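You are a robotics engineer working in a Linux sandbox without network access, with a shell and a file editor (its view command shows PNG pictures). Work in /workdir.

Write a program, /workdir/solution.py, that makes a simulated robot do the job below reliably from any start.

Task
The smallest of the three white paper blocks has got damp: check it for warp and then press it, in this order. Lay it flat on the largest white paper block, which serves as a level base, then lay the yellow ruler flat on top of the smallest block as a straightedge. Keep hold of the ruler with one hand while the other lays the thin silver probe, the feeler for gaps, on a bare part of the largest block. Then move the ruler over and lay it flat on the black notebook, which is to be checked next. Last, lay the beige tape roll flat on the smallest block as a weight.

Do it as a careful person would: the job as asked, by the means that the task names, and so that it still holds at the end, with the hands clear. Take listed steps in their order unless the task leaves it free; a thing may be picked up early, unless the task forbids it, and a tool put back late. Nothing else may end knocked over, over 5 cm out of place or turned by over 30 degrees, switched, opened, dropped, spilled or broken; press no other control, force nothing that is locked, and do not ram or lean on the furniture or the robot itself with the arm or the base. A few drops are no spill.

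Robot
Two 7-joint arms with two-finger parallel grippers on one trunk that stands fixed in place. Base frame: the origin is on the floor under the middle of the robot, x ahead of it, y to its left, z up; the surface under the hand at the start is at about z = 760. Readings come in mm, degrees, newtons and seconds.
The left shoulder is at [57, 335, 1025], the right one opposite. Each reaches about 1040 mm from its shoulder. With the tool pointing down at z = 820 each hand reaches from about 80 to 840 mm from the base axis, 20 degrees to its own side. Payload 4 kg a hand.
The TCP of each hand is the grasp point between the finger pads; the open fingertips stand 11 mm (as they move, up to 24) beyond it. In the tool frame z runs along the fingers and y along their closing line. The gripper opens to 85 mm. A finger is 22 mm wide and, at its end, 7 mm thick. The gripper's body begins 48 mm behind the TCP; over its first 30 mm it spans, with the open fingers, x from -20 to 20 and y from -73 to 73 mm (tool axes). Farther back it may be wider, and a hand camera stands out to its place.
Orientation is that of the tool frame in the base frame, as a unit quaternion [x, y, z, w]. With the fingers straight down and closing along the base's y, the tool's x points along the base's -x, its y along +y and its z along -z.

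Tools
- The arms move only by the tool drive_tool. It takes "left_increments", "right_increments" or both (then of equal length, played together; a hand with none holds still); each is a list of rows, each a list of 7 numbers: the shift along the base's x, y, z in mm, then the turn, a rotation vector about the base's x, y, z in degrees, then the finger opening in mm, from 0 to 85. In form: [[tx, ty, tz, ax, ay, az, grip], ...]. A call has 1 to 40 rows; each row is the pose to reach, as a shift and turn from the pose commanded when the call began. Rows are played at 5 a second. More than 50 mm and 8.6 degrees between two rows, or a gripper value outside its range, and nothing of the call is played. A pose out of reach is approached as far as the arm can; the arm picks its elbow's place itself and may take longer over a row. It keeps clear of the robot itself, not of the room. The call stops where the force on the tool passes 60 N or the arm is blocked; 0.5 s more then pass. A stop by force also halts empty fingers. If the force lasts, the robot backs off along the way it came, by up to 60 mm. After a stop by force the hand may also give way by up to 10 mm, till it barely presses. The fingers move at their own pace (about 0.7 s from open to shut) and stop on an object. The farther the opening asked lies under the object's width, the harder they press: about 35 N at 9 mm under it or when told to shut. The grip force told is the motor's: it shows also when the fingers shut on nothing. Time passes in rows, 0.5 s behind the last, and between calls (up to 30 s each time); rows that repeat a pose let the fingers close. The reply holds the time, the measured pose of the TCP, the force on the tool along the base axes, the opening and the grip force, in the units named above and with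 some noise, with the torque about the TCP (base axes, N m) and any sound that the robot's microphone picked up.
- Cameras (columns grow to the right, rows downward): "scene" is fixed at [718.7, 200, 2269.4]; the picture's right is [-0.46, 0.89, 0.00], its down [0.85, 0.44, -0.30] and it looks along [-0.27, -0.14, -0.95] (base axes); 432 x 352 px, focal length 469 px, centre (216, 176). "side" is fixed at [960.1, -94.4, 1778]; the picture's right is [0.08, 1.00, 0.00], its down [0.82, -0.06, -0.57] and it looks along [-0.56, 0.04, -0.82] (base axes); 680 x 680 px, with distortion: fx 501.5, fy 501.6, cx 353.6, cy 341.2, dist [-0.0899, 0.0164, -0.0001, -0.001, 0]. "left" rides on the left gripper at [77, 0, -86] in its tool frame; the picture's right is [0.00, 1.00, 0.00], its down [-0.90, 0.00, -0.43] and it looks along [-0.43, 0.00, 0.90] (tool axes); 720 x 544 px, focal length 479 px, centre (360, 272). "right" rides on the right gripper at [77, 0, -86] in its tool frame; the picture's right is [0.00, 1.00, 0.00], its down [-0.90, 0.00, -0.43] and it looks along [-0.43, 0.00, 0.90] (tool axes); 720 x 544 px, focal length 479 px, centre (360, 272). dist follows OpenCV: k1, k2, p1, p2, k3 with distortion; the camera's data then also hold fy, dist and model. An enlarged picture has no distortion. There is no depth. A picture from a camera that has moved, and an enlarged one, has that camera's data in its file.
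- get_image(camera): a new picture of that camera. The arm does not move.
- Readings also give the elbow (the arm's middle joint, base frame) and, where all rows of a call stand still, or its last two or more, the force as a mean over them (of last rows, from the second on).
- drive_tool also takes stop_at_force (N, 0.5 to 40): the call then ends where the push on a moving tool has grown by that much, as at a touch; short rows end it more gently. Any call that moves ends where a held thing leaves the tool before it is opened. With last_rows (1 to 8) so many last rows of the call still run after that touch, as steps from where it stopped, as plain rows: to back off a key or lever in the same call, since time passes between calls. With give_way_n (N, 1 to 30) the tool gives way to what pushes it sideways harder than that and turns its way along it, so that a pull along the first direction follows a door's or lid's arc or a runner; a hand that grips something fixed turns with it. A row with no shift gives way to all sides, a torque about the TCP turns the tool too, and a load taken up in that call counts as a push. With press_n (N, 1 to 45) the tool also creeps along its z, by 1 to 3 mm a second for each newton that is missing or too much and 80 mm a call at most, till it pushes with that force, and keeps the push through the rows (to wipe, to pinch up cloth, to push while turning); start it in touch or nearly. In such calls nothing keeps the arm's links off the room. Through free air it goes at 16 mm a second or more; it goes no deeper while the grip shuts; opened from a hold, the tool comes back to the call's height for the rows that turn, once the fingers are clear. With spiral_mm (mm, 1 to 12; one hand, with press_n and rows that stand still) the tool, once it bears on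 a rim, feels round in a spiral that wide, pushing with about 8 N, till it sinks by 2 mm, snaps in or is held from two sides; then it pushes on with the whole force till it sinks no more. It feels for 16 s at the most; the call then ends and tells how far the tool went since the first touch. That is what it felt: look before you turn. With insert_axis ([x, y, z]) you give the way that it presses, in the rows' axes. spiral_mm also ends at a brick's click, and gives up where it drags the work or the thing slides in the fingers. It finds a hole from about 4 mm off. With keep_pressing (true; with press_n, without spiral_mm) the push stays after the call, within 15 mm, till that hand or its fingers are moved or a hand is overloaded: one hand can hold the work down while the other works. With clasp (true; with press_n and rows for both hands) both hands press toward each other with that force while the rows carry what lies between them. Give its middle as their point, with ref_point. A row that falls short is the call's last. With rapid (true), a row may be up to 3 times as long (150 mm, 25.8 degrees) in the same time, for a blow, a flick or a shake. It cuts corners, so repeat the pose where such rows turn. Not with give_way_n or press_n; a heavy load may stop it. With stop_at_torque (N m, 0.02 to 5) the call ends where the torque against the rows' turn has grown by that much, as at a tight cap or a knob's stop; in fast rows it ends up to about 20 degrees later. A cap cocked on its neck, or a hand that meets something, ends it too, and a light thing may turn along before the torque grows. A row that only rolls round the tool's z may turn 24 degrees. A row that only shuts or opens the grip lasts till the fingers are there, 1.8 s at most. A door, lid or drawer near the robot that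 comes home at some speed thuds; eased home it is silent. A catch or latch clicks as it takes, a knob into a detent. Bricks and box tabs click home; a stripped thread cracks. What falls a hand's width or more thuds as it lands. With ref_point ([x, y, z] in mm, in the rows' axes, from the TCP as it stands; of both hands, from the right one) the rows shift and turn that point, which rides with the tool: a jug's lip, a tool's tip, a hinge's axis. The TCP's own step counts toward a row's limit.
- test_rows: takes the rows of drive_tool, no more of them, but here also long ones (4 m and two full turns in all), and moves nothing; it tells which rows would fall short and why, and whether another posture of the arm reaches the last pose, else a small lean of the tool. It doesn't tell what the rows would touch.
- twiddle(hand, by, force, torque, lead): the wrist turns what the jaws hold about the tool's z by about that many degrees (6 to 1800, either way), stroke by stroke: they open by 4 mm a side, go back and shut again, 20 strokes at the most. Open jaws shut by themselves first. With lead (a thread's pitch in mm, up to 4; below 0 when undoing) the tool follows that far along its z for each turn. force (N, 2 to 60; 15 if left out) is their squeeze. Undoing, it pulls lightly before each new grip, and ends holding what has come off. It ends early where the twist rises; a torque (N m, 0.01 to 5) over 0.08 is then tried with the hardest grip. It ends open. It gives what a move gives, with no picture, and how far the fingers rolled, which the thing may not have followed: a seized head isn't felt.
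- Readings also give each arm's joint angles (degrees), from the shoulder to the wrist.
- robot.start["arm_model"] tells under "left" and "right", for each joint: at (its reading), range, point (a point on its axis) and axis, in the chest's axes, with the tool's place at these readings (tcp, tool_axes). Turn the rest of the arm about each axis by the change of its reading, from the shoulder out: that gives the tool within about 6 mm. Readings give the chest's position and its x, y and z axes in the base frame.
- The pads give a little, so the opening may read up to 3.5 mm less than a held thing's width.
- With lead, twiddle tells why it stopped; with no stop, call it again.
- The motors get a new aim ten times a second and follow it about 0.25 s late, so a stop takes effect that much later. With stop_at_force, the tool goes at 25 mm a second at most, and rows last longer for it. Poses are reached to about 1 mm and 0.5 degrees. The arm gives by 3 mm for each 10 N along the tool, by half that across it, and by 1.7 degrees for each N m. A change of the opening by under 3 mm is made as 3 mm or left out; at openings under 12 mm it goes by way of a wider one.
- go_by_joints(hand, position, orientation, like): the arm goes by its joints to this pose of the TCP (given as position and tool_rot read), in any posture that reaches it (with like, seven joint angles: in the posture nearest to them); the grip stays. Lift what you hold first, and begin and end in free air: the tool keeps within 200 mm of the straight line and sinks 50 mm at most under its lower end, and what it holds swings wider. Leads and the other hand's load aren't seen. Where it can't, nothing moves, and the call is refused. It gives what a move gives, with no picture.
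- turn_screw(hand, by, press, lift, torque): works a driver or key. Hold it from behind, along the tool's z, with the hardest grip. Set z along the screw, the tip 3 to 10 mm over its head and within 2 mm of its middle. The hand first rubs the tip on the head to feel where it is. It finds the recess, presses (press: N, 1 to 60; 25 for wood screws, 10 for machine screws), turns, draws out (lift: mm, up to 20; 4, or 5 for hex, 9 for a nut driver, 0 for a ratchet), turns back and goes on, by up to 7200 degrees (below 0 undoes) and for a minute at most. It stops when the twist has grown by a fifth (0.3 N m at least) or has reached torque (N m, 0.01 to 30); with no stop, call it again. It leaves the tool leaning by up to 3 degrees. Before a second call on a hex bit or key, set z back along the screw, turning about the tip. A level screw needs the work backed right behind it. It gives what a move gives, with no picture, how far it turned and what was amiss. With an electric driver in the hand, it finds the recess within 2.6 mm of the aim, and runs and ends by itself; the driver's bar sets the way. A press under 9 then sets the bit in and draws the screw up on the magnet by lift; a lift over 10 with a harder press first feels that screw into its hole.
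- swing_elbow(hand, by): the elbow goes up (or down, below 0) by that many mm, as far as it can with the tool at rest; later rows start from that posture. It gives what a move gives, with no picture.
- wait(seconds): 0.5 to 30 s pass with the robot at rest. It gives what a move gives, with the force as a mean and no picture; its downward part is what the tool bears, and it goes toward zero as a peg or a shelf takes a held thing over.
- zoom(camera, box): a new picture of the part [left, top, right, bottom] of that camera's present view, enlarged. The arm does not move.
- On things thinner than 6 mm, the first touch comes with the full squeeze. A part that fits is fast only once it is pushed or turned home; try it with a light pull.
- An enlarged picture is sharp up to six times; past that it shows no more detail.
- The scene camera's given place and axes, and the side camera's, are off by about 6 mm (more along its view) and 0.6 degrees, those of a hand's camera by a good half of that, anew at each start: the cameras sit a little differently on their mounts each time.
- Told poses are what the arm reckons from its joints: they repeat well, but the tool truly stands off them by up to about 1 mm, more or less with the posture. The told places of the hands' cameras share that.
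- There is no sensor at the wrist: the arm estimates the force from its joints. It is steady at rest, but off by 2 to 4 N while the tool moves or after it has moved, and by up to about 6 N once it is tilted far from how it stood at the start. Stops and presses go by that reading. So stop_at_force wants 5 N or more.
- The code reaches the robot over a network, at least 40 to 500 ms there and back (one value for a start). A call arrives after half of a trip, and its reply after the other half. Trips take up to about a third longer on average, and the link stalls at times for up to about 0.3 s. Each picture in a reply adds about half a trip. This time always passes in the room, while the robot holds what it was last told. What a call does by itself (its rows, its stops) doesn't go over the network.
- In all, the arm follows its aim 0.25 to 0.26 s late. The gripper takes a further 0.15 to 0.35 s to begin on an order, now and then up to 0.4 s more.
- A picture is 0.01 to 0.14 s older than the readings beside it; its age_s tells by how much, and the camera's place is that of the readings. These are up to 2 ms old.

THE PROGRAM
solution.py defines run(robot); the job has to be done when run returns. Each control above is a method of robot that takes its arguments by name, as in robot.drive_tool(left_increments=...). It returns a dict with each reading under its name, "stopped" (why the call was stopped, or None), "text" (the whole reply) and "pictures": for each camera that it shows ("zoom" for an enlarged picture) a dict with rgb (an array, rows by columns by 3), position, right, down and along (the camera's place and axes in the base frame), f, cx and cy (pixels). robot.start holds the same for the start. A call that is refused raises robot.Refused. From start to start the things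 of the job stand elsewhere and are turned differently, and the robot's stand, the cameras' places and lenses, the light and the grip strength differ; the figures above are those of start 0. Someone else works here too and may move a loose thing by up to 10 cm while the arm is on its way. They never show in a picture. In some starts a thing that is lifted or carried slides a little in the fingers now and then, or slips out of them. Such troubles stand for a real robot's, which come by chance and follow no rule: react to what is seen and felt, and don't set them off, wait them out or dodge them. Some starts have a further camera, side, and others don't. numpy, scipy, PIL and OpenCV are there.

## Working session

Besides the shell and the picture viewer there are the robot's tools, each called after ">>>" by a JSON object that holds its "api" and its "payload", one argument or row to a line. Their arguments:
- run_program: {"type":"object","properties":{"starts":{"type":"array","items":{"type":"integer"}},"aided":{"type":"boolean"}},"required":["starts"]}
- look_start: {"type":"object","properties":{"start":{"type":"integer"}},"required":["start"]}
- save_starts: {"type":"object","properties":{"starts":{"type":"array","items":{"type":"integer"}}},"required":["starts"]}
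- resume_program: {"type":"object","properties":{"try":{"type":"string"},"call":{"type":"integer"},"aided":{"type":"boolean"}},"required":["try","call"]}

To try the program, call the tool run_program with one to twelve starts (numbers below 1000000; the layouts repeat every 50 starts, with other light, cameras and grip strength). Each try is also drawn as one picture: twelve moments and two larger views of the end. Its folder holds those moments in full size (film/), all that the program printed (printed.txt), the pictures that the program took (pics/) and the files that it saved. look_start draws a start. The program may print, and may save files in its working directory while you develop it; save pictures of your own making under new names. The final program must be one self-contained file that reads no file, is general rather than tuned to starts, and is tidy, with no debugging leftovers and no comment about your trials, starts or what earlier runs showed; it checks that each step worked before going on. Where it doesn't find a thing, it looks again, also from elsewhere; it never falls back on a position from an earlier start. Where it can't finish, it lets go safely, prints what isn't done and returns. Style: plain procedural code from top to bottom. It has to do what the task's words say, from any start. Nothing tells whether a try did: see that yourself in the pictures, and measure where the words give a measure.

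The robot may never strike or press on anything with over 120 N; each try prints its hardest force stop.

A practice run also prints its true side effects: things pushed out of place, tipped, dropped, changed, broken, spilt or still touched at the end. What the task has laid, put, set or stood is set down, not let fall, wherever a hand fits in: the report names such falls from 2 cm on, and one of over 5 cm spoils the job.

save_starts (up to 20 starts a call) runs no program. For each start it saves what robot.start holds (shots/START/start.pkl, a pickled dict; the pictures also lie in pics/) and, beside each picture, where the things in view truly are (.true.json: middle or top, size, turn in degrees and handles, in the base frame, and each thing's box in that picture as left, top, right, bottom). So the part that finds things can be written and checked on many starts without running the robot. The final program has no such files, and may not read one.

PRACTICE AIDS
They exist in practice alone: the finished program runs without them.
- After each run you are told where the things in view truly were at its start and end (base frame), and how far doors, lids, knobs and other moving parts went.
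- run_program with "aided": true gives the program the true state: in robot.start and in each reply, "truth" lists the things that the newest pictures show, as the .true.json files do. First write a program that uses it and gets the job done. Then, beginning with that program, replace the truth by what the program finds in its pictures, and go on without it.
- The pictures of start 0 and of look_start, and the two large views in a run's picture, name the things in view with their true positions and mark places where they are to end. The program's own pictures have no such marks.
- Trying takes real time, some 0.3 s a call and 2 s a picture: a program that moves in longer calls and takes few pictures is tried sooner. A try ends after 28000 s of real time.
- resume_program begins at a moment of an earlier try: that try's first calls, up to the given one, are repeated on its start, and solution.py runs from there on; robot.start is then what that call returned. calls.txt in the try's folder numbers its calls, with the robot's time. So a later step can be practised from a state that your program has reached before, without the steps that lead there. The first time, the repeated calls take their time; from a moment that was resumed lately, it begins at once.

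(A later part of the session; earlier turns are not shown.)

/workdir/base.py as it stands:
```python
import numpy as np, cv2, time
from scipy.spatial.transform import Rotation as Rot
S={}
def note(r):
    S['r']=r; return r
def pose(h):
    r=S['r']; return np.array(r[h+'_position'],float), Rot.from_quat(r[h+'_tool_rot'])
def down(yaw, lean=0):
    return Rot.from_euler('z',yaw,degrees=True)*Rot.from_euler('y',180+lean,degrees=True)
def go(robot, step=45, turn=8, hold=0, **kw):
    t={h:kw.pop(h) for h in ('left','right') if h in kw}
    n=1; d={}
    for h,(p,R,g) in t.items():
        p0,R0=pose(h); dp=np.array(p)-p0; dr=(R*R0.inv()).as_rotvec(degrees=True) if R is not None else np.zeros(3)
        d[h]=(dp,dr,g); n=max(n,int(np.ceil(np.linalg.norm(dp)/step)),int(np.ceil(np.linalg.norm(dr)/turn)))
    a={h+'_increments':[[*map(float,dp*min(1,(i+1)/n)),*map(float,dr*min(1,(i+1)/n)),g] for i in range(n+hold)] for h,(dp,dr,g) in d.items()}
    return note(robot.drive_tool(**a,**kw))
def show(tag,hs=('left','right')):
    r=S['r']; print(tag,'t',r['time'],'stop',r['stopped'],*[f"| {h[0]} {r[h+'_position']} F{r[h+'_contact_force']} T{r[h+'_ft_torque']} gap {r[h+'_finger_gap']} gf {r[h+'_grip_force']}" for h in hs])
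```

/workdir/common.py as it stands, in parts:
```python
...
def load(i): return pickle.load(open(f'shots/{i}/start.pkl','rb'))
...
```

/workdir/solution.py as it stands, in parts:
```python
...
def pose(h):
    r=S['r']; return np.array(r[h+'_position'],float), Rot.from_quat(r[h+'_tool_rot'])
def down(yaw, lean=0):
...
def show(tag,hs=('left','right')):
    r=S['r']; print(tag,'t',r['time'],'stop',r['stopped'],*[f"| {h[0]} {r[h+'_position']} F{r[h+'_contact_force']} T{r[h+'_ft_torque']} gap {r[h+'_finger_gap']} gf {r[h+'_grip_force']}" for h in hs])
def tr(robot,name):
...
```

```bash
cd /workdir; cut -c1-300 runs/004_start0/printed.txt | grep -v "joint angles\|elbow\|chest\|^left_\|^right_\|^\.\.\."; ls runs/004_start0/film runs/004_start0/pics
```

```text
0 every row is in reach
5 every row is in reach
10 every row is in reach
15 every row is in reach
20 every row is in reach
25 every row is in reach
above t 3.3 stop None | l [446.2, -25.9, 885.9] F[-2.4, -1.2, -0.2] T[0.03, -0.38, 0.03] gap 0.0 gf 28.3 | r [448.0, -213.4, 884.8] F[-0.9, 2.5, -0.3] T[-0.5, -0.14, -0.16] gap 0.0 gf 25.5
low t 5.1 stop None | l [445.3, -45.2, 799.4] F[-2.3, -0.4, -0.4] T[-0.01, -0.39, 0.03] gap 0.0 gf 28.0 | r [448.4, -194.9, 800.6] F[0.0, 2.9, 0.5] T[-0.54, 0.04, 0.05] gap 0.0 gf 25.3
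down t 6.3 stop None | l [445.2, -44.4, 787.0] F[-2.5, -0.4, -0.6] T[-0.1, -0.37, 0.11] gap 0.0 gf 28.1 | r [449.2, -195.7, 786.5] F[-1.5, 1.8, -1.6] T[-0.33, -0.27, -0.06] gap 0.0 gf 25.9
time: 6.3
left joints allow a turn about the tool's z of: [90.0, -360.0]
right joints allow a turn about the tool's z of: [360.0, -70.0]
clasp t 10.2 stop None | l [446.7, -58.3, 787.0] F[-3.4, 15.5, 4.1] T[0.12, -0.15, 0.02] gap 0.0 gf 28.1 | r [448.9, -182.7, 786.7] F[-0.1, -14.5, 1.4] T[-0.53, -0.09, -0.05] gap 0.0 gf 25.3
wait t 11.8 stop None | l [446.8, -58.3, 786.9] F[-3.3, 15.3, 3.9] T[0.12, -0.17, 0.03] gap 0.0 gf 28.2 | r [449.0, -182.8, 786.7] F[-0.1, -14.5, 1.4] T[-0.52, -0.1, -0.06] gap 0.0 gf 25.3
{'name': 'postcard block', 'centre': [448.0, -120.0, 765.0], 'size': [150.0, 105.0, 10.0], 'yaw': 0.0, 'tilt': 0, 'foot_top_z': [760.0, 770.0]}
lift t 13.6 stop None | l [446.9, -57.5, 807.6] F[-2.0, 13.3, -1.3] T[0.58, -0.24, -0.07] gap 0.0 gf 27.7 | r [448.9, -181.9, 810.0] F[0.4, -13.7, -1.9] T[-0.62, -0.08, -0.19] gap 0.0 gf 25.1
wait t 15.2 stop None | l [447.3, -57.6, 807.9] F[-1.8, 13.3, -1.7] T[0.47, -0.22, -0.08] gap 0.0 gf 28.5 | r [449.0, -182.0, 809.8] F[0.4, -13.8, -1.8] T[-0.63, -0.08, -0.19] gap 0.0 gf 25.4
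{'name': 'postcard block', 'centre': [448.0, -120.0, 787.0], 'size': [150.0, 105.0, 10.0], 'yaw': 0.0, 'tilt': 1, 'foot_top_z': [781.0, 793.0]}
carry t 18.6 stop None | l [383.8, 129.5, 810.8] F[-0.8, 6.8, -1.5] T[0.12, -0.36, 0.01] gap 0.0 gf 27.8 | r [374.4, 3.9, 810.2] F[-0.4, -6.9, -2.4] T[-0.41, -0.08, 0.01] gap 0.0 gf 24.7
{'name': 'postcard block', 'centre': [379.0, 67.0, 789.0], 'size': [150.0, 105.0, 10.0], 'yaw': -5.0, 'tilt': 1, 'foot_top_z': [782.0, 795.0]}
lower t 20.4 stop None | l [384.2, 128.3, 796.9] F[0.2, 16.4, 3.4] T[0.07, -0.34, 0.05] gap 0.0 gf 28.5 | r [374.2, 4.8, 796.5] F[-3.6, -16.3, 7.2] T[-0.72, -0.33, -0.04] gap 0.0 gf 25.3
{'name': 'postcard block', 'centre': [379.0, 66.0, 775.0], 'size': [150.0, 105.0, 10.0], 'yaw': -5.0, 'tilt': 0, 'foot_top_z': [770.0, 780.0]}
release t 22.1 stop None | l [383.2, 134.1, 796.8] F[-1.5, -0.8, -0.9] T[-0.1, -0.22, -0.05] gap 0.0 gf 28.5 | r [375.2, 0.3, 796.6] F[-1.7, 2.1, -0.5] T[-0.38, -0.31, -0.14] gap 0.0 gf 25.6
up t 23.0 stop None | l [382.9, 133.5, 837.0] F[-3.0, -0.8, -0.1] T[-0.03, -0.42, 0.03] gap 0.0 gf 28.4 | r [374.5, -0.3, 836.5] F[-0.7, 2.8, -2.0] T[-0.47, -0.22, -0.09] gap 0.0 gf 25.2
{'name': 'postcard block', 'centre': [379.0, 67.0, 775.0], 'size': [150.0, 105.0, 10.0], 'yaw': -4.0, 'tilt': 0, 'foot_top_z': [770.0, 780.0]}
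runs/004_start0/film:
00_0s.png
01_0s.png
02_5s.png
03_5s.png
04_10s.png
05_10s.png
06_15s.png
07_15s.png
08_20s.png
09_20s.png
10_23s.png
11_23s.png

runs/004_start0/pics:
000_left.json
000_left.png
000_right.json
000_right.png
000_scene.json
000_scene.png
000_side.json
000_side.png
011_left.json
011_left.png
012_right.json
012_right.png
016_side.json
016_side.png
020_side.json
020_side.png
021_left.json
021_left.png
022_right.json
022_right.png
024_side.json
024_side.png
027_side.json
027_side.png
030_side.json
030_side.png
```

View /workdir/runs/004_start0/film.png

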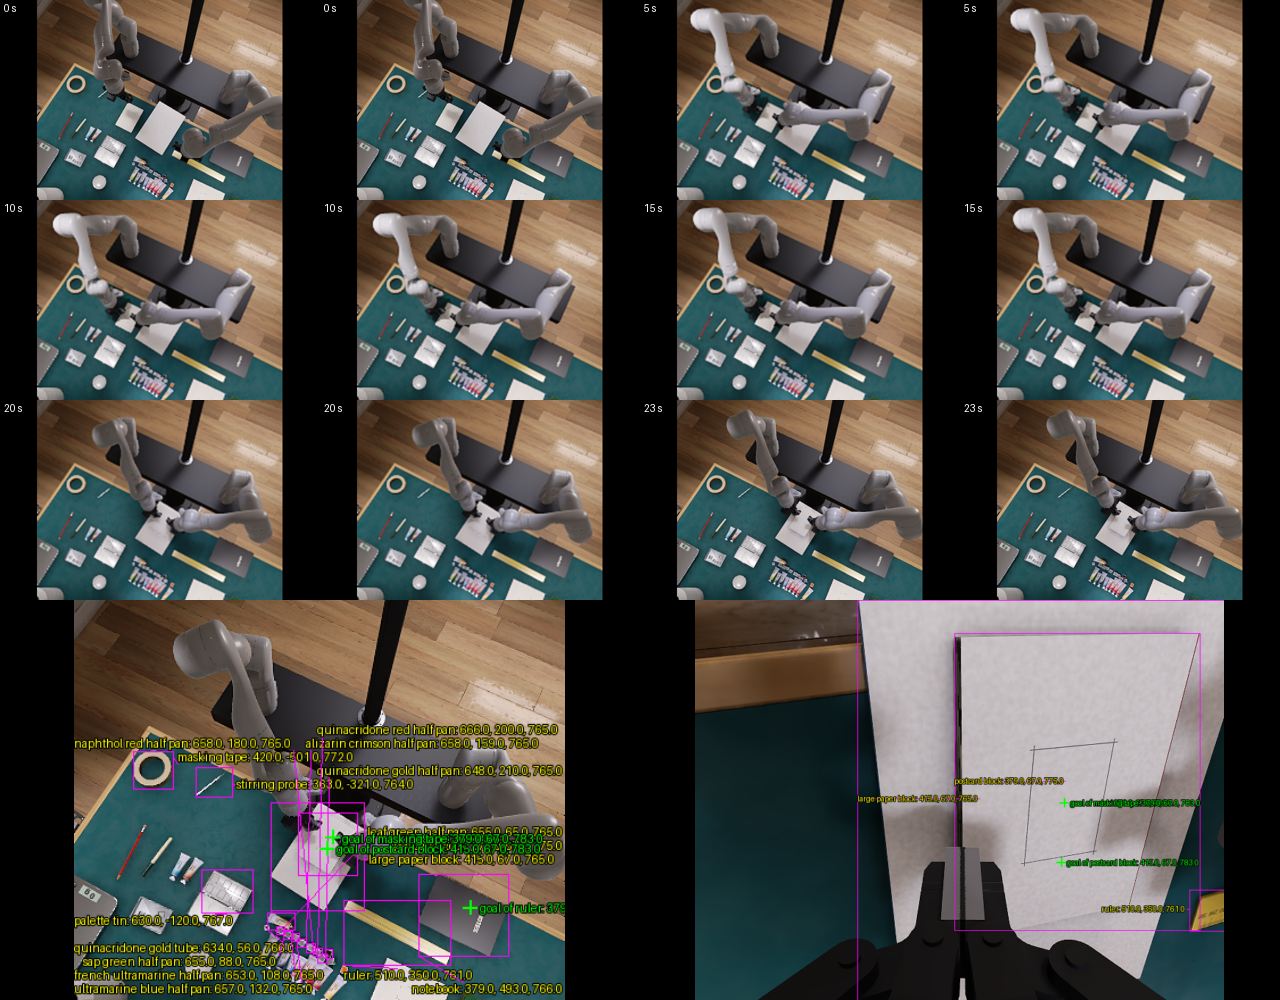

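```bash
cd /workdir; cat base.py > solution.py; cat >> solution.py <<'E'
def tip(g): return np.interp(g,[0,12,25,40,55,70,85],[23.9,24.2,23.8,22.3,19.9,16.2,10.8])
def T(name):
    L=[t for t in S['r']['truth'] if t['name']==name]
    return L[0] if L else None
def st(name):
    t=T(name); print('   ',name,t and (t['centre'],t['yaw'],t['tilt'],t['foot_top_z']))
def touch(robot,h,xy,R,g,z,f=6):
    go(robot,**{h:([*xy,z+tip(g)+8],R,g)})
    go(robot,**{h:([*xy,z+tip(g)-5],R,g)},step=2,stop_at_force=f); show(' touch',[h])
def pick(robot,h,name,xy,yaw,g0,w,clear=0.8):
    R=down(yaw)
    go(robot,**{h:([*xy,860],R,g0)},hold=1); robot.get_image(camera=h); note(robot.get_image(camera='side')|{k:v for k,v in S['r'].items() if k not in('truth','pictures')})
    touch(robot,h,xy,R,g0,760)
    z=pose(h)[0][2]+tip(w)-tip(g0)+clear
    go(robot,**{h:([*xy,z],R,g0)}); show(f' raised {z:.1f}',[h])
    note(robot.drive_tool(**{h+'_increments':[[0,0,0,0,0,0,max(0,w-12)]]*3})); show(' shut',[h]); st(name)
    z=pose(h)[0][2]
    go(robot,**{h:([*xy,z+35],R,max(0,w-12))},step=10); show(' lifted',[h]); st(name)
    robot.get_image(camera=h)
    return z
def place(robot,h,name,xy,yaw,z,w,g0):
    R=down(yaw); g=max(0,w-12)
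    go(robot,**{h:([*xy,pose(h)[0][2]],R,g)},step=25); show(' carried',[h]); st(name)
    go(robot,**{h:([*xy,z-5],R,g)},step=2,stop_at_force=6); show(f' down {z:.1f}',[h]); st(name)
    if g0:
        note(robot.drive_tool(**{h+'_increments':[[0,0,0,0,0,0,g0]]*2})); show(' open',[h]); st(name)
        go(robot,**{h:([*xy,z+60],R,g0)},step=20); st(name)
def run(robot):
    note(robot.start)
    go(robot,left=([510,350,850],down(90),0),right=([447,-120,850],down(0),0),hold=2)
    for h,name,xy,z,yaw,d in (('left','ruler',(510,350),763,90,(20,0)),('right','postcard block',(447,-120),770,0,(0,-20))):
        touch(robot,h,xy,down(yaw),0,z); st(name)
        note(robot.drive_tool(**{h+'_increments':[[0,0,0,0,0,0,0]]*3+[[d[0]*i/5,d[1]*i/5,0,0,0,0,0] for i in range(1,6)]},press_n=7)); show('drag',[h]); st(name)
        go(robot,**{h:(pose(h)[0]+[0,0,70],None,0)}); st(name)
    c=T('ruler')['centre']
    z=pick(robot,'left','ruler',c[:2],90,46,34)
    place(robot,'left','ruler',(415,120),90,z+10,34,0)
    p=np.array(T('stirring probe')['centre'][:2]); u=np.array([np.cos(np.radians(160)),np.sin(np.radians(160))])
    z2=pick(robot,'right','stirring probe',p-18*u,-20,22,6)
    place(robot,'right','stirring probe',(500,-0),-90,z2+10,6,18)
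    go(robot,right=([420,-454,880],down(0),42))
    go(robot,left=(pose('left')[0]+[0,0,25],None,22),step=10)
    place(robot,'left','ruler',(379,493),90,z+13,34,44)
    z2=pick(robot,'right','masking tape',(420,-454),0,42,18,clear=4)
    c=T('postcard block')['centre']
    place(robot,'right','masking tape',(c[0],c[1]+47),0,z2+10,18,36)
    print('.'*1500)
E
```

```text
(no output)
```

>>> {"api": "run_program", "payload": {
  "starts": [0],
  "aided": true
}}

```text
start 0: the program crashed; ended at 54 s after 37 calls; force stops 0; side effects: none; picture: runs/005_start0/film.png
truly, at the start (base frame, mm): postcard block middle [447.0, -120.0, 765.0], turned 1.0 degrees; large paper block middle [415.0, 67.0, 765.0], turned 175.0 degrees; ruler middle [510.0, 350.0, 761.0], turned -90.0 degrees; stirring probe middle [363.0, -321.0, 764.0], turned 160.0 degrees; notebook middle [379.0, 493.0, 766.0], turned 1.0 degrees; masking tape middle [420.0, -501.0, 772.0], turned 104.0 degrees; quinacridone gold half pan middle [648.0, 210.0, 765.0], turned 12.0 degrees; quinacridone burnt orange half pan middle [664.0, 225.0, 765.0], turned -55.0 degrees; arylide yellow deep half pan middle [667.0, 267.0, 765.0], turned 4.0 degrees; naphthol red half pan middle [658.0, 180.0, 765.0], turned -92.0 degrees; quinacridone red half pan middle [666.0, 200.0, 765.0], turned -98.0 degrees; alizarin crimson half pan middle [658.0, 159.0, 765.0], turned -91.0 degrees; ultramarine blue half pan middle [657.0, 132.0, 765.0], turned -84.0 degrees; french ultramarine half pan middle [653.0, 108.0, 765.0], turned -84.0 degrees; quinacridone burnt orange tube middle [717.0, 222.0, 768.0], turned -97.0 degrees; quinacridone red tube middle [714.0, 200.0, 768.0], turned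 -97.0 degrees
truly, at the end (base frame, mm): postcard block middle [388.0, -199.0, 765.0], turned -1.0 degrees; large paper block middle [415.0, 67.0, 765.0], turned 175.0 degrees; ruler middle [409.0, 120.0, 771.0], turned -89.0 degrees; stirring probe middle [502.0, 19.0, 773.0], turned 90.0 degrees; notebook middle [379.0, 493.0, 766.0], turned 1.0 degrees; masking tape middle [420.0, -501.0, 772.0], turned 104.0 degrees; quinacridone gold tube middle [634.0, 56.0, 766.0], turned 3.0 degrees; french ultramarine half pan middle [653.0, 108.0, 765.0], turned -84.0 degrees; ultramarine blue half pan middle [657.0, 132.0, 765.0], turned -84.0 degrees; sap green half pan middle [655.0, 88.0, 765.0], turned -92.0 degrees; alizarin crimson half pan middle [658.0, 159.0, 765.0], turned -91.0 degrees; leaf green half pan middle [655.0, 65.0, 765.0], turned -88.0 degrees; quinacridone gold half pan middle [648.0, 210.0, 765.0], turned 12.0 degrees; naphthol red half pan middle [658.0, 180.0, 765.0], turned -92.0 degrees; fine marker middle [634.0, -347.0, 765.0], turned -96.0 degrees; pencil middle [660.0, -420.0, 764.0], turned 6.0 degrees
truly, parts that move: palette tin lid turns from 0 (shut) to 182 (open) degrees: 182 at the start, 182 to 182 on the way, 182 at the end
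 gap 22.1 gf 0.1
 raised 784.8 t 37.8 stop None | r [379.6, -327.1, 785.1] F[-2.1, 0.5, -1.1] T[-0.14, -0.36, -0.02] gap 22.1 gf 0.0
 shut t 39.6 stop None | r [379.8, -327.1, 785.1] F[-2.1, 0.6, -1.1] T[-0.16, -0.36, -0.02] gap 6.4 gf 33.7
    stirring probe ([363.0, -321.0, 764.0], 160.0, 0, [760.0, 767.0])
 lifted t 41.1 stop None | r [380.1, -327.4, 819.8] F[-1.6, 2.7, -0.3] T[-0.48, -0.28, 0.0] gap 6.4 gf 33.8
    stirring probe ([363.0, -321.0, 798.0], 160.0, 0, [794.0, 802.0])
 carried t 44.7 stop None | r [499.8, -0.2, 820.4] F[-2.0, 1.3, -0.9] T[-0.17, -0.24, -0.04] gap 6.1 gf 34.0
    stirring probe ([500.0, 18.0, 799.0], 90.0, 1, [795.0, 803.0])
 down 795.1 t 46.7 stop stopped in row 7 (right hand): the force on the tool changed by as much as was asked (hand on the other arm); the commanded pose now lies on the row's line, as far along as the tool got | r [500.3, 0.4, 811.4] F[-1.4, 3.1, -3.0] T[-0.54, -0.23, -0.15] gap 6.1 gf 33.6
    stirring probe ([500.0, 18.0, 790.0], 90.0, 0, [786.0, 794.0])
 open t 48.1 stop None | r [500.5, 0.6, 811.5] F[-1.1, 2.7, -1.6] T[-0.47, -0.22, -0.14] gap 17.9 gf 0.0
    stirring probe ([502.0, 19.0, 773.0], 90.0, 30, [768.0, 778.0])
    stirring probe ([502.0, 19.0, 773.0], 90.0, 30, [768.0, 778.0])
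 carried t 54.0 stop stopped in row 1 (left hand): the held thing left the tool; the commanded pose is now the measured one | l [414.3, 121.5, 819.5] F[-1.7, 0.2, -1.6] T[-0.14, -0.32, -0.12] gap 21.6 gf 0.0
    ruler ([409.0, 120.0, 771.0], -89.0, 0, [770.0, 773.0])
Traceback (most recent call last):
  File "solution.py", line 62, in run
    place(robot,'left','ruler',(379,493),90,z+13,34,44)
    ~~~~~^^^^^^^^^^^^^^^^^^^^^^^^^^^^^^^^^^^^^^^^^^^^^^
  File "solution.py", line 43, in place
    go(robot,**{h:([*xy,z-5],R,g)},step=2,stop_at_force=6); show(f' down {z:.1f}',[h]); st(name)
    ~~^^^^^^^^^^^^^^^^^^^^^^^^^^^^^^^^^^^^^^^^^^^^^^^^^^^^
  File "solution.py", line 17, in go
    return note(robot.drive_tool(**a,**kw))
                ~~~~~~~~~~~~~~~~^^^^^^^^^^
Refused: the rows must be a list of 1 to 40 entries
```

```bash
cd /workdir; d=$(ls -d runs/* | tail -1); cut -c1-260 $d/printed.txt | grep -v "^\.\.\." | sed 's/the force on the tool changed.*got//; s/ T\[[^]]*\]//'; ls $d/pics/*.png
```

```text
 touch t 6.7 stop stopped in row 7 (left hand):  | l [509.8, 350.6, 786.9] F[-2.1, 0.4, 0.5] gap 0.0 gf 25.
    ruler ([510.0, 350.0, 761.0], -90.0, 0, [760.0, 763.0])
drag t 8.9 stop None | l [529.5, 350.1, 786.3] F[-4.5, 1.3, 8.1] gap 0.0 gf 24.7
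    ruler ([530.0, 350.0, 761.0], -90.0, 0, [760.0, 763.0])
    ruler ([530.0, 350.0, 761.0], -90.0, 0, [760.0, 763.0])
 touch t 12.8 stop stopped in row 6 (right hand):  | r [447.2, -119.9, 793.0] F[-1.4, 0.8, 2.5] gap 0.0 gf 26
    postcard block ([390.0, -180.0, 765.0], 2.0, 0, [760.0, 770.0])
drag t 15.0 stop None | r [447.9, -137.6, 787.9] F[-2.0, 6.6, 6.6] gap 0.0 gf 27.6
    postcard block ([390.0, -196.0, 765.0], 0.0, 0, [760.0, 770.0])
    postcard block ([388.0, -199.0, 765.0], -1.0, 0, [760.0, 770.0])
 touch t 20.9 stop stopped in row 7 (left hand):  | l [530.6, 349.7, 782.0] F[-1.3, 0.4, -0.3] gap 45.6 gf 
 raised 784.4 t 21.7 stop None | l [528.8, 349.9, 783.6] F[-0.6, 1.0, -0.3] gap 45.6 gf 0.1
 shut t 23.5 stop None | l [529.9, 350.4, 783.9] F[-0.4, 0.8, 0.5] gap 33.9 gf 35.0
    ruler ([530.0, 350.0, 762.0], -90.0, 0, [760.0, 763.0])
 lifted t 24.9 stop None | l [529.6, 350.5, 819.2] F[-0.9, -1.6, -1.5] gap 33.9 gf 34.3
    ruler ([530.0, 349.0, 797.0], -90.0, 1, [794.0, 800.0])
 carried t 27.9 stop None | l [414.7, 119.4, 818.9] F[-1.4, -0.1, -0.8] gap 33.9 gf 34.9
    ruler ([415.0, 119.0, 797.0], -90.0, 0, [795.0, 798.0])
 down 793.9 t 31.8 stop stopped in row 16 (left hand):  | l [414.8, 120.4, 794.1] F[-2.0, 0.0, 1.7] gap 33.9 g
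    ruler ([415.0, 119.0, 772.0], -90.0, 0, [769.0, 774.0])
 touch t 37.0 stop stopped in row 7 (right hand):  | r [379.7, -327.1, 783.8] F[-0.1, 2.0, -0.3] gap 22.1 gf
 raised 784.8 t 37.8 stop None | r [379.6, -327.1, 785.1] F[-2.1, 0.5, -1.1] gap 22.1 gf 0.0
 shut t 39.6 stop None | r [379.8, -327.1, 785.1] F[-2.1, 0.6, -1.1] gap 6.4 gf 33.7
    stirring probe ([363.0, -321.0, 764.0], 160.0, 0, [760.0, 767.0])
 lifted t 41.1 stop None | r [380.1, -327.4, 819.8] F[-1.6, 2.7, -0.3] gap 6.4 gf 33.8
    stirring probe ([363.0, -321.0, 798.0], 160.0, 0, [794.0, 802.0])
 carried t 44.7 stop None | r [499.8, -0.2, 820.4] F[-2.0, 1.3, -0.9] gap 6.1 gf 34.0
    stirring probe ([500.0, 18.0, 799.0], 90.0, 1, [795.0, 803.0])
 down 795.1 t 46.7 stop stopped in row 7 (right hand):  | r [500.3, 0.4, 811.4] F[-1.4, 3.1, -3.0] T[-0.54
    stirring probe ([500.0, 18.0, 790.0], 90.0, 0, [786.0, 794.0])
 open t 48.1 stop None | r [500.5, 0.6, 811.5] F[-1.1, 2.7, -1.6] gap 17.9 gf 0.0
    stirring probe ([502.0, 19.0, 773.0], 90.0, 30, [768.0, 778.0])
    stirring probe ([502.0, 19.0, 773.0], 90.0, 30, [768.0, 778.0])
 carried t 54.0 stop stopped in row 1 (left hand): the held thing left the tool; the commanded pose is now the measured one | l [414.3, 121.5, 819.5] F[-1.7, 0.2, -1.6] gap 21.6 gf 0.0
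    ruler ([409.0, 120.0, 771.0], -89.0, 0, [770.0, 773.0])
Traceback (most recent call last):
  File "solution.py", line 62, in run
    place(robot,'left','ruler',(379,493),90,z+13,34,44)
    ~~~~~^^^^^^^^^^^^^^^^^^^^^^^^^^^^^^^^^^^^^^^^^^^^^^
  File "solution.py", line 43, in place
    go(robot,**{h:([*xy,z-5],R,g)},step=2,stop_at_force=6); show(f' down {z:.1f}',[h]); st(name)
    ~~^^^^^^^^^^^^^^^^^^^^^^^^^^^^^^^^^^^^^^^^^^^^^^^^^^^^
  File "solution.py", line 17, in go
    return note(robot.drive_tool(**a,**kw))
                ~~~~~~~~~~~~~~~~^^^^^^^^^^
Refused: the rows must be a list of 1 to 40 entries
runs/005_start0/pics/000_left.png
runs/005_start0/pics/000_right.png
runs/005_start0/pics/000_scene.png
runs/005_start0/pics/000_side.png
runs/005_start0/pics/013_left.png
runs/005_start0/pics/014_side.png
runs/005_start0/pics/022_left.png
runs/005_start0/pics/027_right.png
runs/005_start0/pics/028_side.png
runs/005_start0/pics/035_right.png
```

```bash
cd /workdir; d=runs/005_start0; ls $d/film; python3 -c "
import cv2,numpy as np,glob
d='$d'
a=[cv2.imread(f'{d}/pics/{n}.png') for n in ['013_left','022_left','027_right','035_right']]
s=cv2.imread(f'{d}/pics/028_side.png')[200:500,150:550]; s=cv2.resize(s,(720,544),interpolation=cv2.INTER_CUBIC)
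f=sorted(glob.glob(d+'/film/*'))[9]; print(f); f=cv2.imread(f); print(f.shape); f=cv2.resize(f[100:300,100:364],(720,544),interpolation=cv2.INTER_CUBIC)
cv2.imwrite('v/a.png',np.vstack([np.hstack([a[0],a[1],s]),np.hstack([a[2],a[3],f])]))
"
```

```text
00_0s.png
01_7s.png
02_13s.png
03_13s.png
04_19s.png
05_25s.png
06_32s.png
07_37s.png
08_45s.png
09_45s.png
10_52s.png
11_54s.png
runs/005_start0/film/09_45s.png
(400, 640, 3)
```

View /workdir/v/a.png

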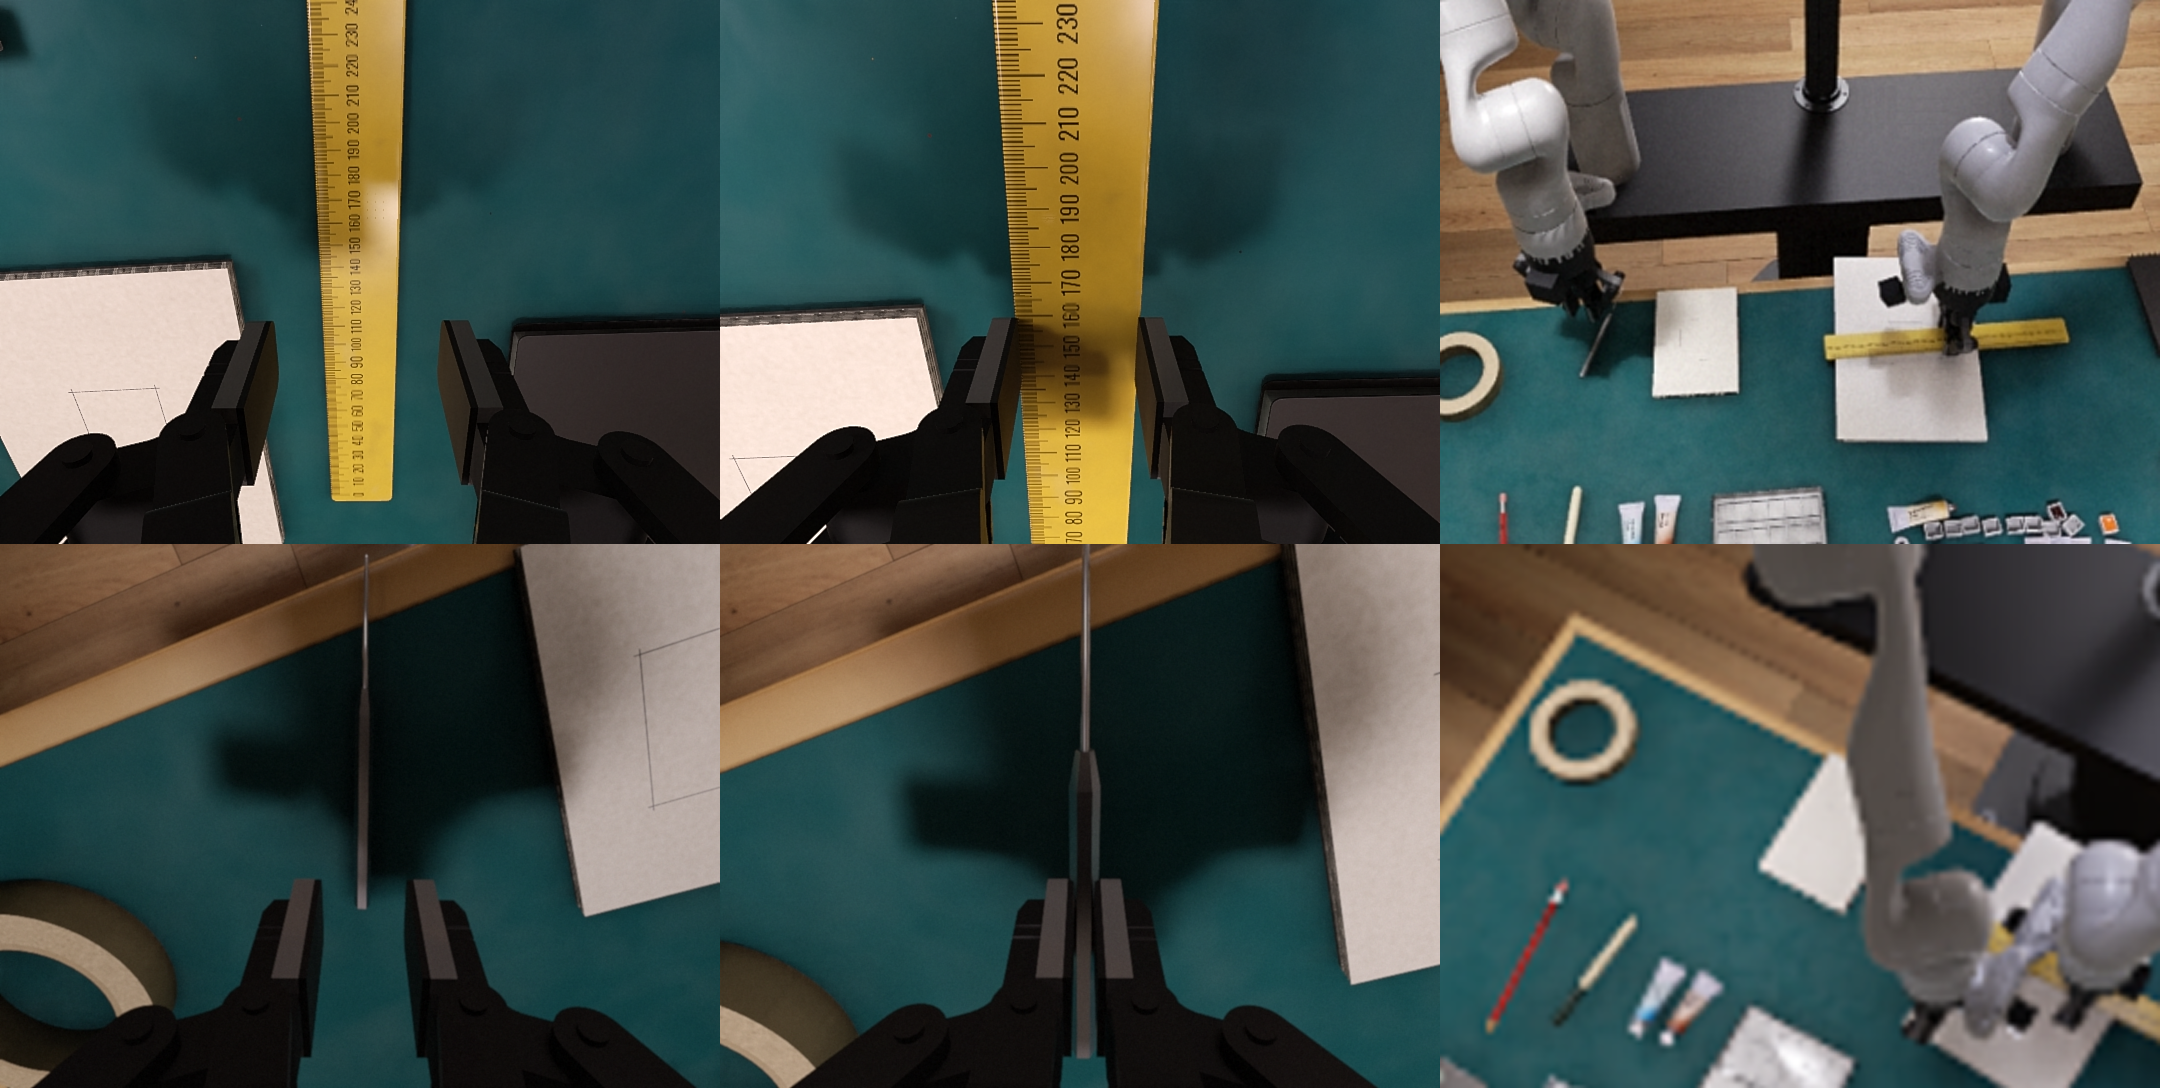

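```bash
mkdir -p /workdir/src; cd /workdir/src; cat > a_head.py <<'E'
"""Check the small paper block for warp, then press it under the tape roll.

Lengths are in mm and angles in degrees, in the base frame. A thing's place is
[x, y, heading of its long side, height of its underside]. A hand's pose is
(TCP position, yaw, lean): yaw is the way its camera faces, and lean tips the
tool about that direction.
"""
from types import SimpleNamespace

import cv2
import numpy as np
from scipy.optimize import least_squares
from scipy.spatial.transform import Rotation

TABLE = 760.0
SIDE = {"left": 1, "right": -1}
SHOULDER = {"left": np.array([57.0, 335.0, 1025.0]), "right": np.array([57.0, -335.0, 1025.0])}
ARM_LENGTH = 725.0       # shoulder to wrist, not quite stretched
HAND_LENGTH = 309.0      # wrist to TCP
OPEN = 85.0

# Length, width and height. The probe's are those of its handle.
SIZE = {
    "large block": (260.0, 180.0, 10.0),
    "small block": (150.0, 105.0, 10.0),
    "notebook": (210.0, 152.0, 11.0),
    "ruler": (312.0, 34.0, 3.0),
    "probe": (96.0, 6.5, 6.5),
    "tape": (112.0, 112.0, 25.0),
}
NEEDLE = 44.0            # the probe's thin end, ahead of its handle
TAPE_WALL = 18.0

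HOVER = TABLE + 65.0     # fingertip height for the last look at a thing
CARRY = TABLE + 36.0     # fingertip height with a load: just over all that lies about
LOOKOUT = 430.0          # camera height over the table for a wide view
CLASP_LEAN = 15.0
CLASP_FORCE = 22.0
TRIES = 5

MAP_BOX = (130.0, 850.0, -820.0, 900.0)      # x from, x to, y from, y to


# ---------------------------------------------------------------- geometry

def heading(angle):
    return np.array([np.cos(np.radians(angle)), np.sin(np.radians(angle))])


def bearing(vector):
    return np.degrees(np.arctan2(vector[1], vector[0]))


def wrap(angle, period=360.0):
    return (angle + period / 2) % period - period / 2


def to_base(place, points):
    """Points given along and across a thing, as base x and y."""
    return place[:2] + np.asarray(points) @ np.array([heading(place[2]), heading(place[2] + 90)])


def to_thing(place, points):
    return (np.asarray(points) - place[:2]) @ np.array([heading(place[2]), heading(place[2] + 90)]).T


def at_height(points, z):
    points = np.asarray(points, float)
    return np.concatenate([points, np.broadcast_to(z, points.shape[:-1])[..., None]], axis=-1)


def patch(u_from, u_to, v_from, v_to, step=4.0):
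    """Points that cover a rectangle, its rim included."""
    u = np.linspace(u_from, u_to, int(abs(u_to - u_from) / step) + 2)
    v = np.linspace(v_from, v_to, int(abs(v_to - v_from) / step) + 2)
    return np.stack(np.meshgrid(u, v), axis=-1).reshape(-1, 2)


def footprint(name, grow=0.0):
    """The corners of a thing's outer outline, in its own axes."""
    u, v = SIZE[name][0] / 2 + grow, SIZE[name][1] / 2 + grow
    if name == "tape":
        return u * heading(np.arange(0, 360, 10)).T
    ahead = u + (NEEDLE if name == "probe" else 0.0)
    return np.array([[-u, -v], [ahead, -v], [ahead, v], [-u, v]])


def lies_within(job, points, name, margin=0.0):
    half = np.array(SIZE[name][:2]) / 2 - margin
    return bool(np.all(np.abs(to_thing(job.places[name], points)) <= half))


def top_of(job, name):
    return job.places[name][3] + SIZE[name][2]


def support_under(job, name, point):
    """The height of the table, block or notebook that carries a thing at this point."""
    flat = ["large block", "notebook", "small block"]
    below = flat[:2] if name == "small block" else [] if name in flat else flat
    return max([TABLE] + [top_of(job, other) for other in below
                          if other in job.places and lies_within(job, point, other)])


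def tip_length(gap):
    """How far the fingertips stand beyond the TCP at this opening."""
    return np.interp(gap, [0, 12, 25, 40, 55, 70, 85], [23.9, 24.2, 23.8, 22.3, 19.9, 16.2, 10.8])


def attitude(yaw, lean=0.0):
    return Rotation.from_euler("ZXY", [yaw, lean, 180.0], degrees=True)


def easy_yaw(hand, point, yaw, period=180.0):
    """The least turned yaw of this direction that keeps the wrist off its end stop."""
    limit = bearing(point[:2] - SHOULDER[hand][:2]) - 20.0 * SIDE[hand]
    return limit + SIDE[hand] * ((SIDE[hand] * (yaw - limit)) % period)


def in_reach(hand, pose):
    wrist = pose[0] - attitude(pose[1], pose[2]).apply([0.0, 0.0, HAND_LENGTH])
    return np.linalg.norm(wrist - SHOULDER[hand]) < ARM_LENGTH


# ------------------------------------------------------------------ motion

def position(job, hand):
    return np.array(job.now[hand + "_position"], float)


def rotation(job, hand):
    return Rotation.from_quat(job.now[hand + "_tool_rot"])


def gap(job, hand):
    return job.now[hand + "_finger_gap"]


def tip_height(job, hand):
    return position(job, hand)[2] - tip_length(gap(job, hand))


def drive(job, rows, **options):
    """Play rows, and keep count of each wrist's whole turns."""
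    increments = {hand + "_increments": np.round(hand_rows, 3).tolist() for hand, hand_rows in rows.items()}
    job.now = job.robot.drive_tool(**increments, **options)
    for hand in rows:
        job.yaw[hand] += wrap(bearing(rotation(job, hand).apply([-1.0, 0.0, 0.0])) - job.yaw[hand])
    return job.now["stopped"]


def row_to(job, hand, point, yaw, lean):
    turn = (attitude(yaw, lean) * rotation(job, hand).inv()).as_rotvec(degrees=True)
    return [*(point - position(job, hand)), *turn, job.grip[hand]]


def move(job, goals, step=45.0, **options):
    """Take each hand straight to its pose. Returns why it was stopped, or None."""
    count = 1
    starts = {}
    for hand, (point, yaw, lean) in goals.items():
        upright = Rotation.from_euler("z", -job.yaw[hand], degrees=True) * rotation(job, hand)
        across = upright.apply([0.0, 1.0, 0.0])
        starts[hand] = np.array([*position(job, hand), job.yaw[hand], bearing(across[1:])])
        way = np.array([*point, yaw, lean]) - starts[hand]
        count = max(count, np.linalg.norm(way[:3]) / step, np.linalg.norm(way[3:]) / 7.0)
    shares = np.linspace(0.0, 1.0, int(np.ceil(count)) + 1)[1:]
    for part in np.array_split(shares, int(np.ceil(len(shares) / 22))):
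        rows = {}
        for hand, (point, yaw, lean) in goals.items():
            poses = starts[hand] + np.outer(part, np.array([*point, yaw, lean]) - starts[hand])
            rows[hand] = [row_to(job, hand, pose[:3], pose[3], pose[4]) for pose in poses]
            job.lean[hand] = lean
        if drive(job, rows, **options):
            return job.now["stopped"]
    return None


def at_level(job, hand, z):
    """The hand's present pose with its fingertips at this height."""
    point = position(job, hand)
    point[2] = z + tip_length(gap(job, hand))
    return point, job.yaw[hand], job.lean[hand]


def travel(job, goals):
    """Move through free air, rising first from among the things on the table."""
    low = {hand: at_level(job, hand, CARRY) for hand in goals if tip_height(job, hand) < CARRY - 4.0}
    step = 25.0 if any(job.held[hand] for hand in goals) else 45.0
    if low and move(job, low, step=12.0):
        return False
    if move(job, goals, step=step):
        return False
    return all(np.linalg.norm(position(job, hand) - goal[0]) < 6.0 for hand, goal in goals.items())


def set_grip(job, hand, opening):
    job.grip[hand] = opening
    drive(job, {hand: [[0, 0, 0, 0, 0, 0, opening]] * 2})


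def touch_down(job, hand, point, yaw, surface, lean=0.0):
    """Lower the hand over a point till it is felt to bear on something. Returns the fingertips' height."""
    tip = tip_length(gap(job, hand))
    goal = {hand: (at_height(point, surface + tip - 6.0), yaw, lean)}
    stopped_at = np.inf
    while move(job, goal, step=3.0, stop_at_force=6.0):
        height = tip_height(job, hand)
        if height < surface + 1.5 or height > stopped_at - 1.0:
            break
        stopped_at = height
    return tip_height(job, hand)


def holds(job, hand):
    """Whether the hand still has its load; fingers that have lost it close up."""
    name = job.held[hand]
    if name:
        width = TAPE_WALL if name == "tape" else SIZE[name][1]
        if not width - 4.0 < gap(job, hand) < width + 4.0:
            print(f"The {name} is not in the {hand} hand.")
            job.held[hand] = None
    return job.held[hand] is not None


def let_go(job, hand):
    """Open a little where the load rests, and lift the fingers straight off it."""
    set_grip(job, hand, min(OPEN, gap(job, hand) + 12.0))
    job.held[hand] = None
    move(job, {hand: at_level(job, hand, HOVER + 20.0)}, step=15.0)


def park(job, *hands):
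    """Take hands out to their own sides: high when empty, low with a load."""
    goals = {}
    for hand in hands:
        point = np.array([430.0, 450.0 * SIDE[hand]])
        if job.held[hand]:
            goals[hand] = (at_height(point, CARRY + 24.0), easy_yaw(hand, point, job.yaw[hand]), 0.0)
        else:
            goals[hand] = (at_height(point, TABLE + 220.0), 45.0 * SIDE[hand], 0.0)
    travel(job, goals)
E
cat > b_sight.py <<'E'


# ---------------------------------------------------------------- pictures

def project(view, points):
    """Pixel columns and rows of base points, after the camera's measured mounting error."""
    seen = (np.asarray(points, float) - view.origin) @ view.axes.T
    seen = (seen - view.mount[:3]) @ Rotation.from_rotvec(view.mount[3:], degrees=True).as_matrix()
    return view.centre + view.focal * seen[..., :2] / np.maximum(seen[..., 2:], 1.0)


def blank_out(view, points):
    pixels = np.clip(project(view, points), -5000, 5000).astype(np.int32)
    cv2.fillConvexPoly(view.clear, cv2.convexHull(pixels), 0.0)


def box_corners(x, y, z):
    return np.stack(np.meshgrid(x, y, z), axis=-1).reshape(-1, 3).astype(float)


def hide_robot(job, view):
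    """Mark the parts of a picture that fingers, loads and the other arm may cover."""
    for hand in SIDE:
        tcp, tool = position(job, hand), rotation(job, hand)
        inner, tip = gap(job, hand) / 2 - 7.0, tip_length(gap(job, hand))
        parts = []
        for side in (-1, 1):
            parts.append(box_corners([-17, 18], side * np.array([inner, inner + 29]), [tip - 50, tip + 2]))
            parts.append(box_corners([-20, 20], side * np.array([inner, 78]), [-60, tip - 42]))
        if job.held[hand] in ("ruler", "probe"):
            half = SIZE[job.held[hand]][1] / 2 + 5.0
            parts.append(box_corners([-170, 120], [-half, half], [tip - 6, tip]))
        if job.held[hand] == "tape":
            parts.append(box_corners([-62, 62], [-110, 110], [tip - 25, tip + 5]))
        if hand != view.hand:
            parts.append(box_corners([-55, 95], [-60, 60], [-HAND_LENGTH - 50, -60]))
        for part in parts:
            blank_out(view, tcp + tool.apply(part))


def take_view(job, hand):
    picture = job.robot.get_image(camera=hand)["pictures"][hand]
    rgb = cv2.GaussianBlur(np.asarray(picture["rgb"], np.float32), (0, 0), 0.8)
    view = SimpleNamespace(
        hand=hand, rgb=rgb, clear=np.ones(rgb.shape[:2], np.float32), mount=job.mount[hand],
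        origin=np.array(picture["position"], float), focal=picture["f"],
        axes=np.array([picture["right"], picture["down"], picture["along"]], float),
        centre=np.array([picture["cx"], picture["cy"]]) - 0.5)
    hide_robot(job, view)
    return view


def sample(image, pixels):
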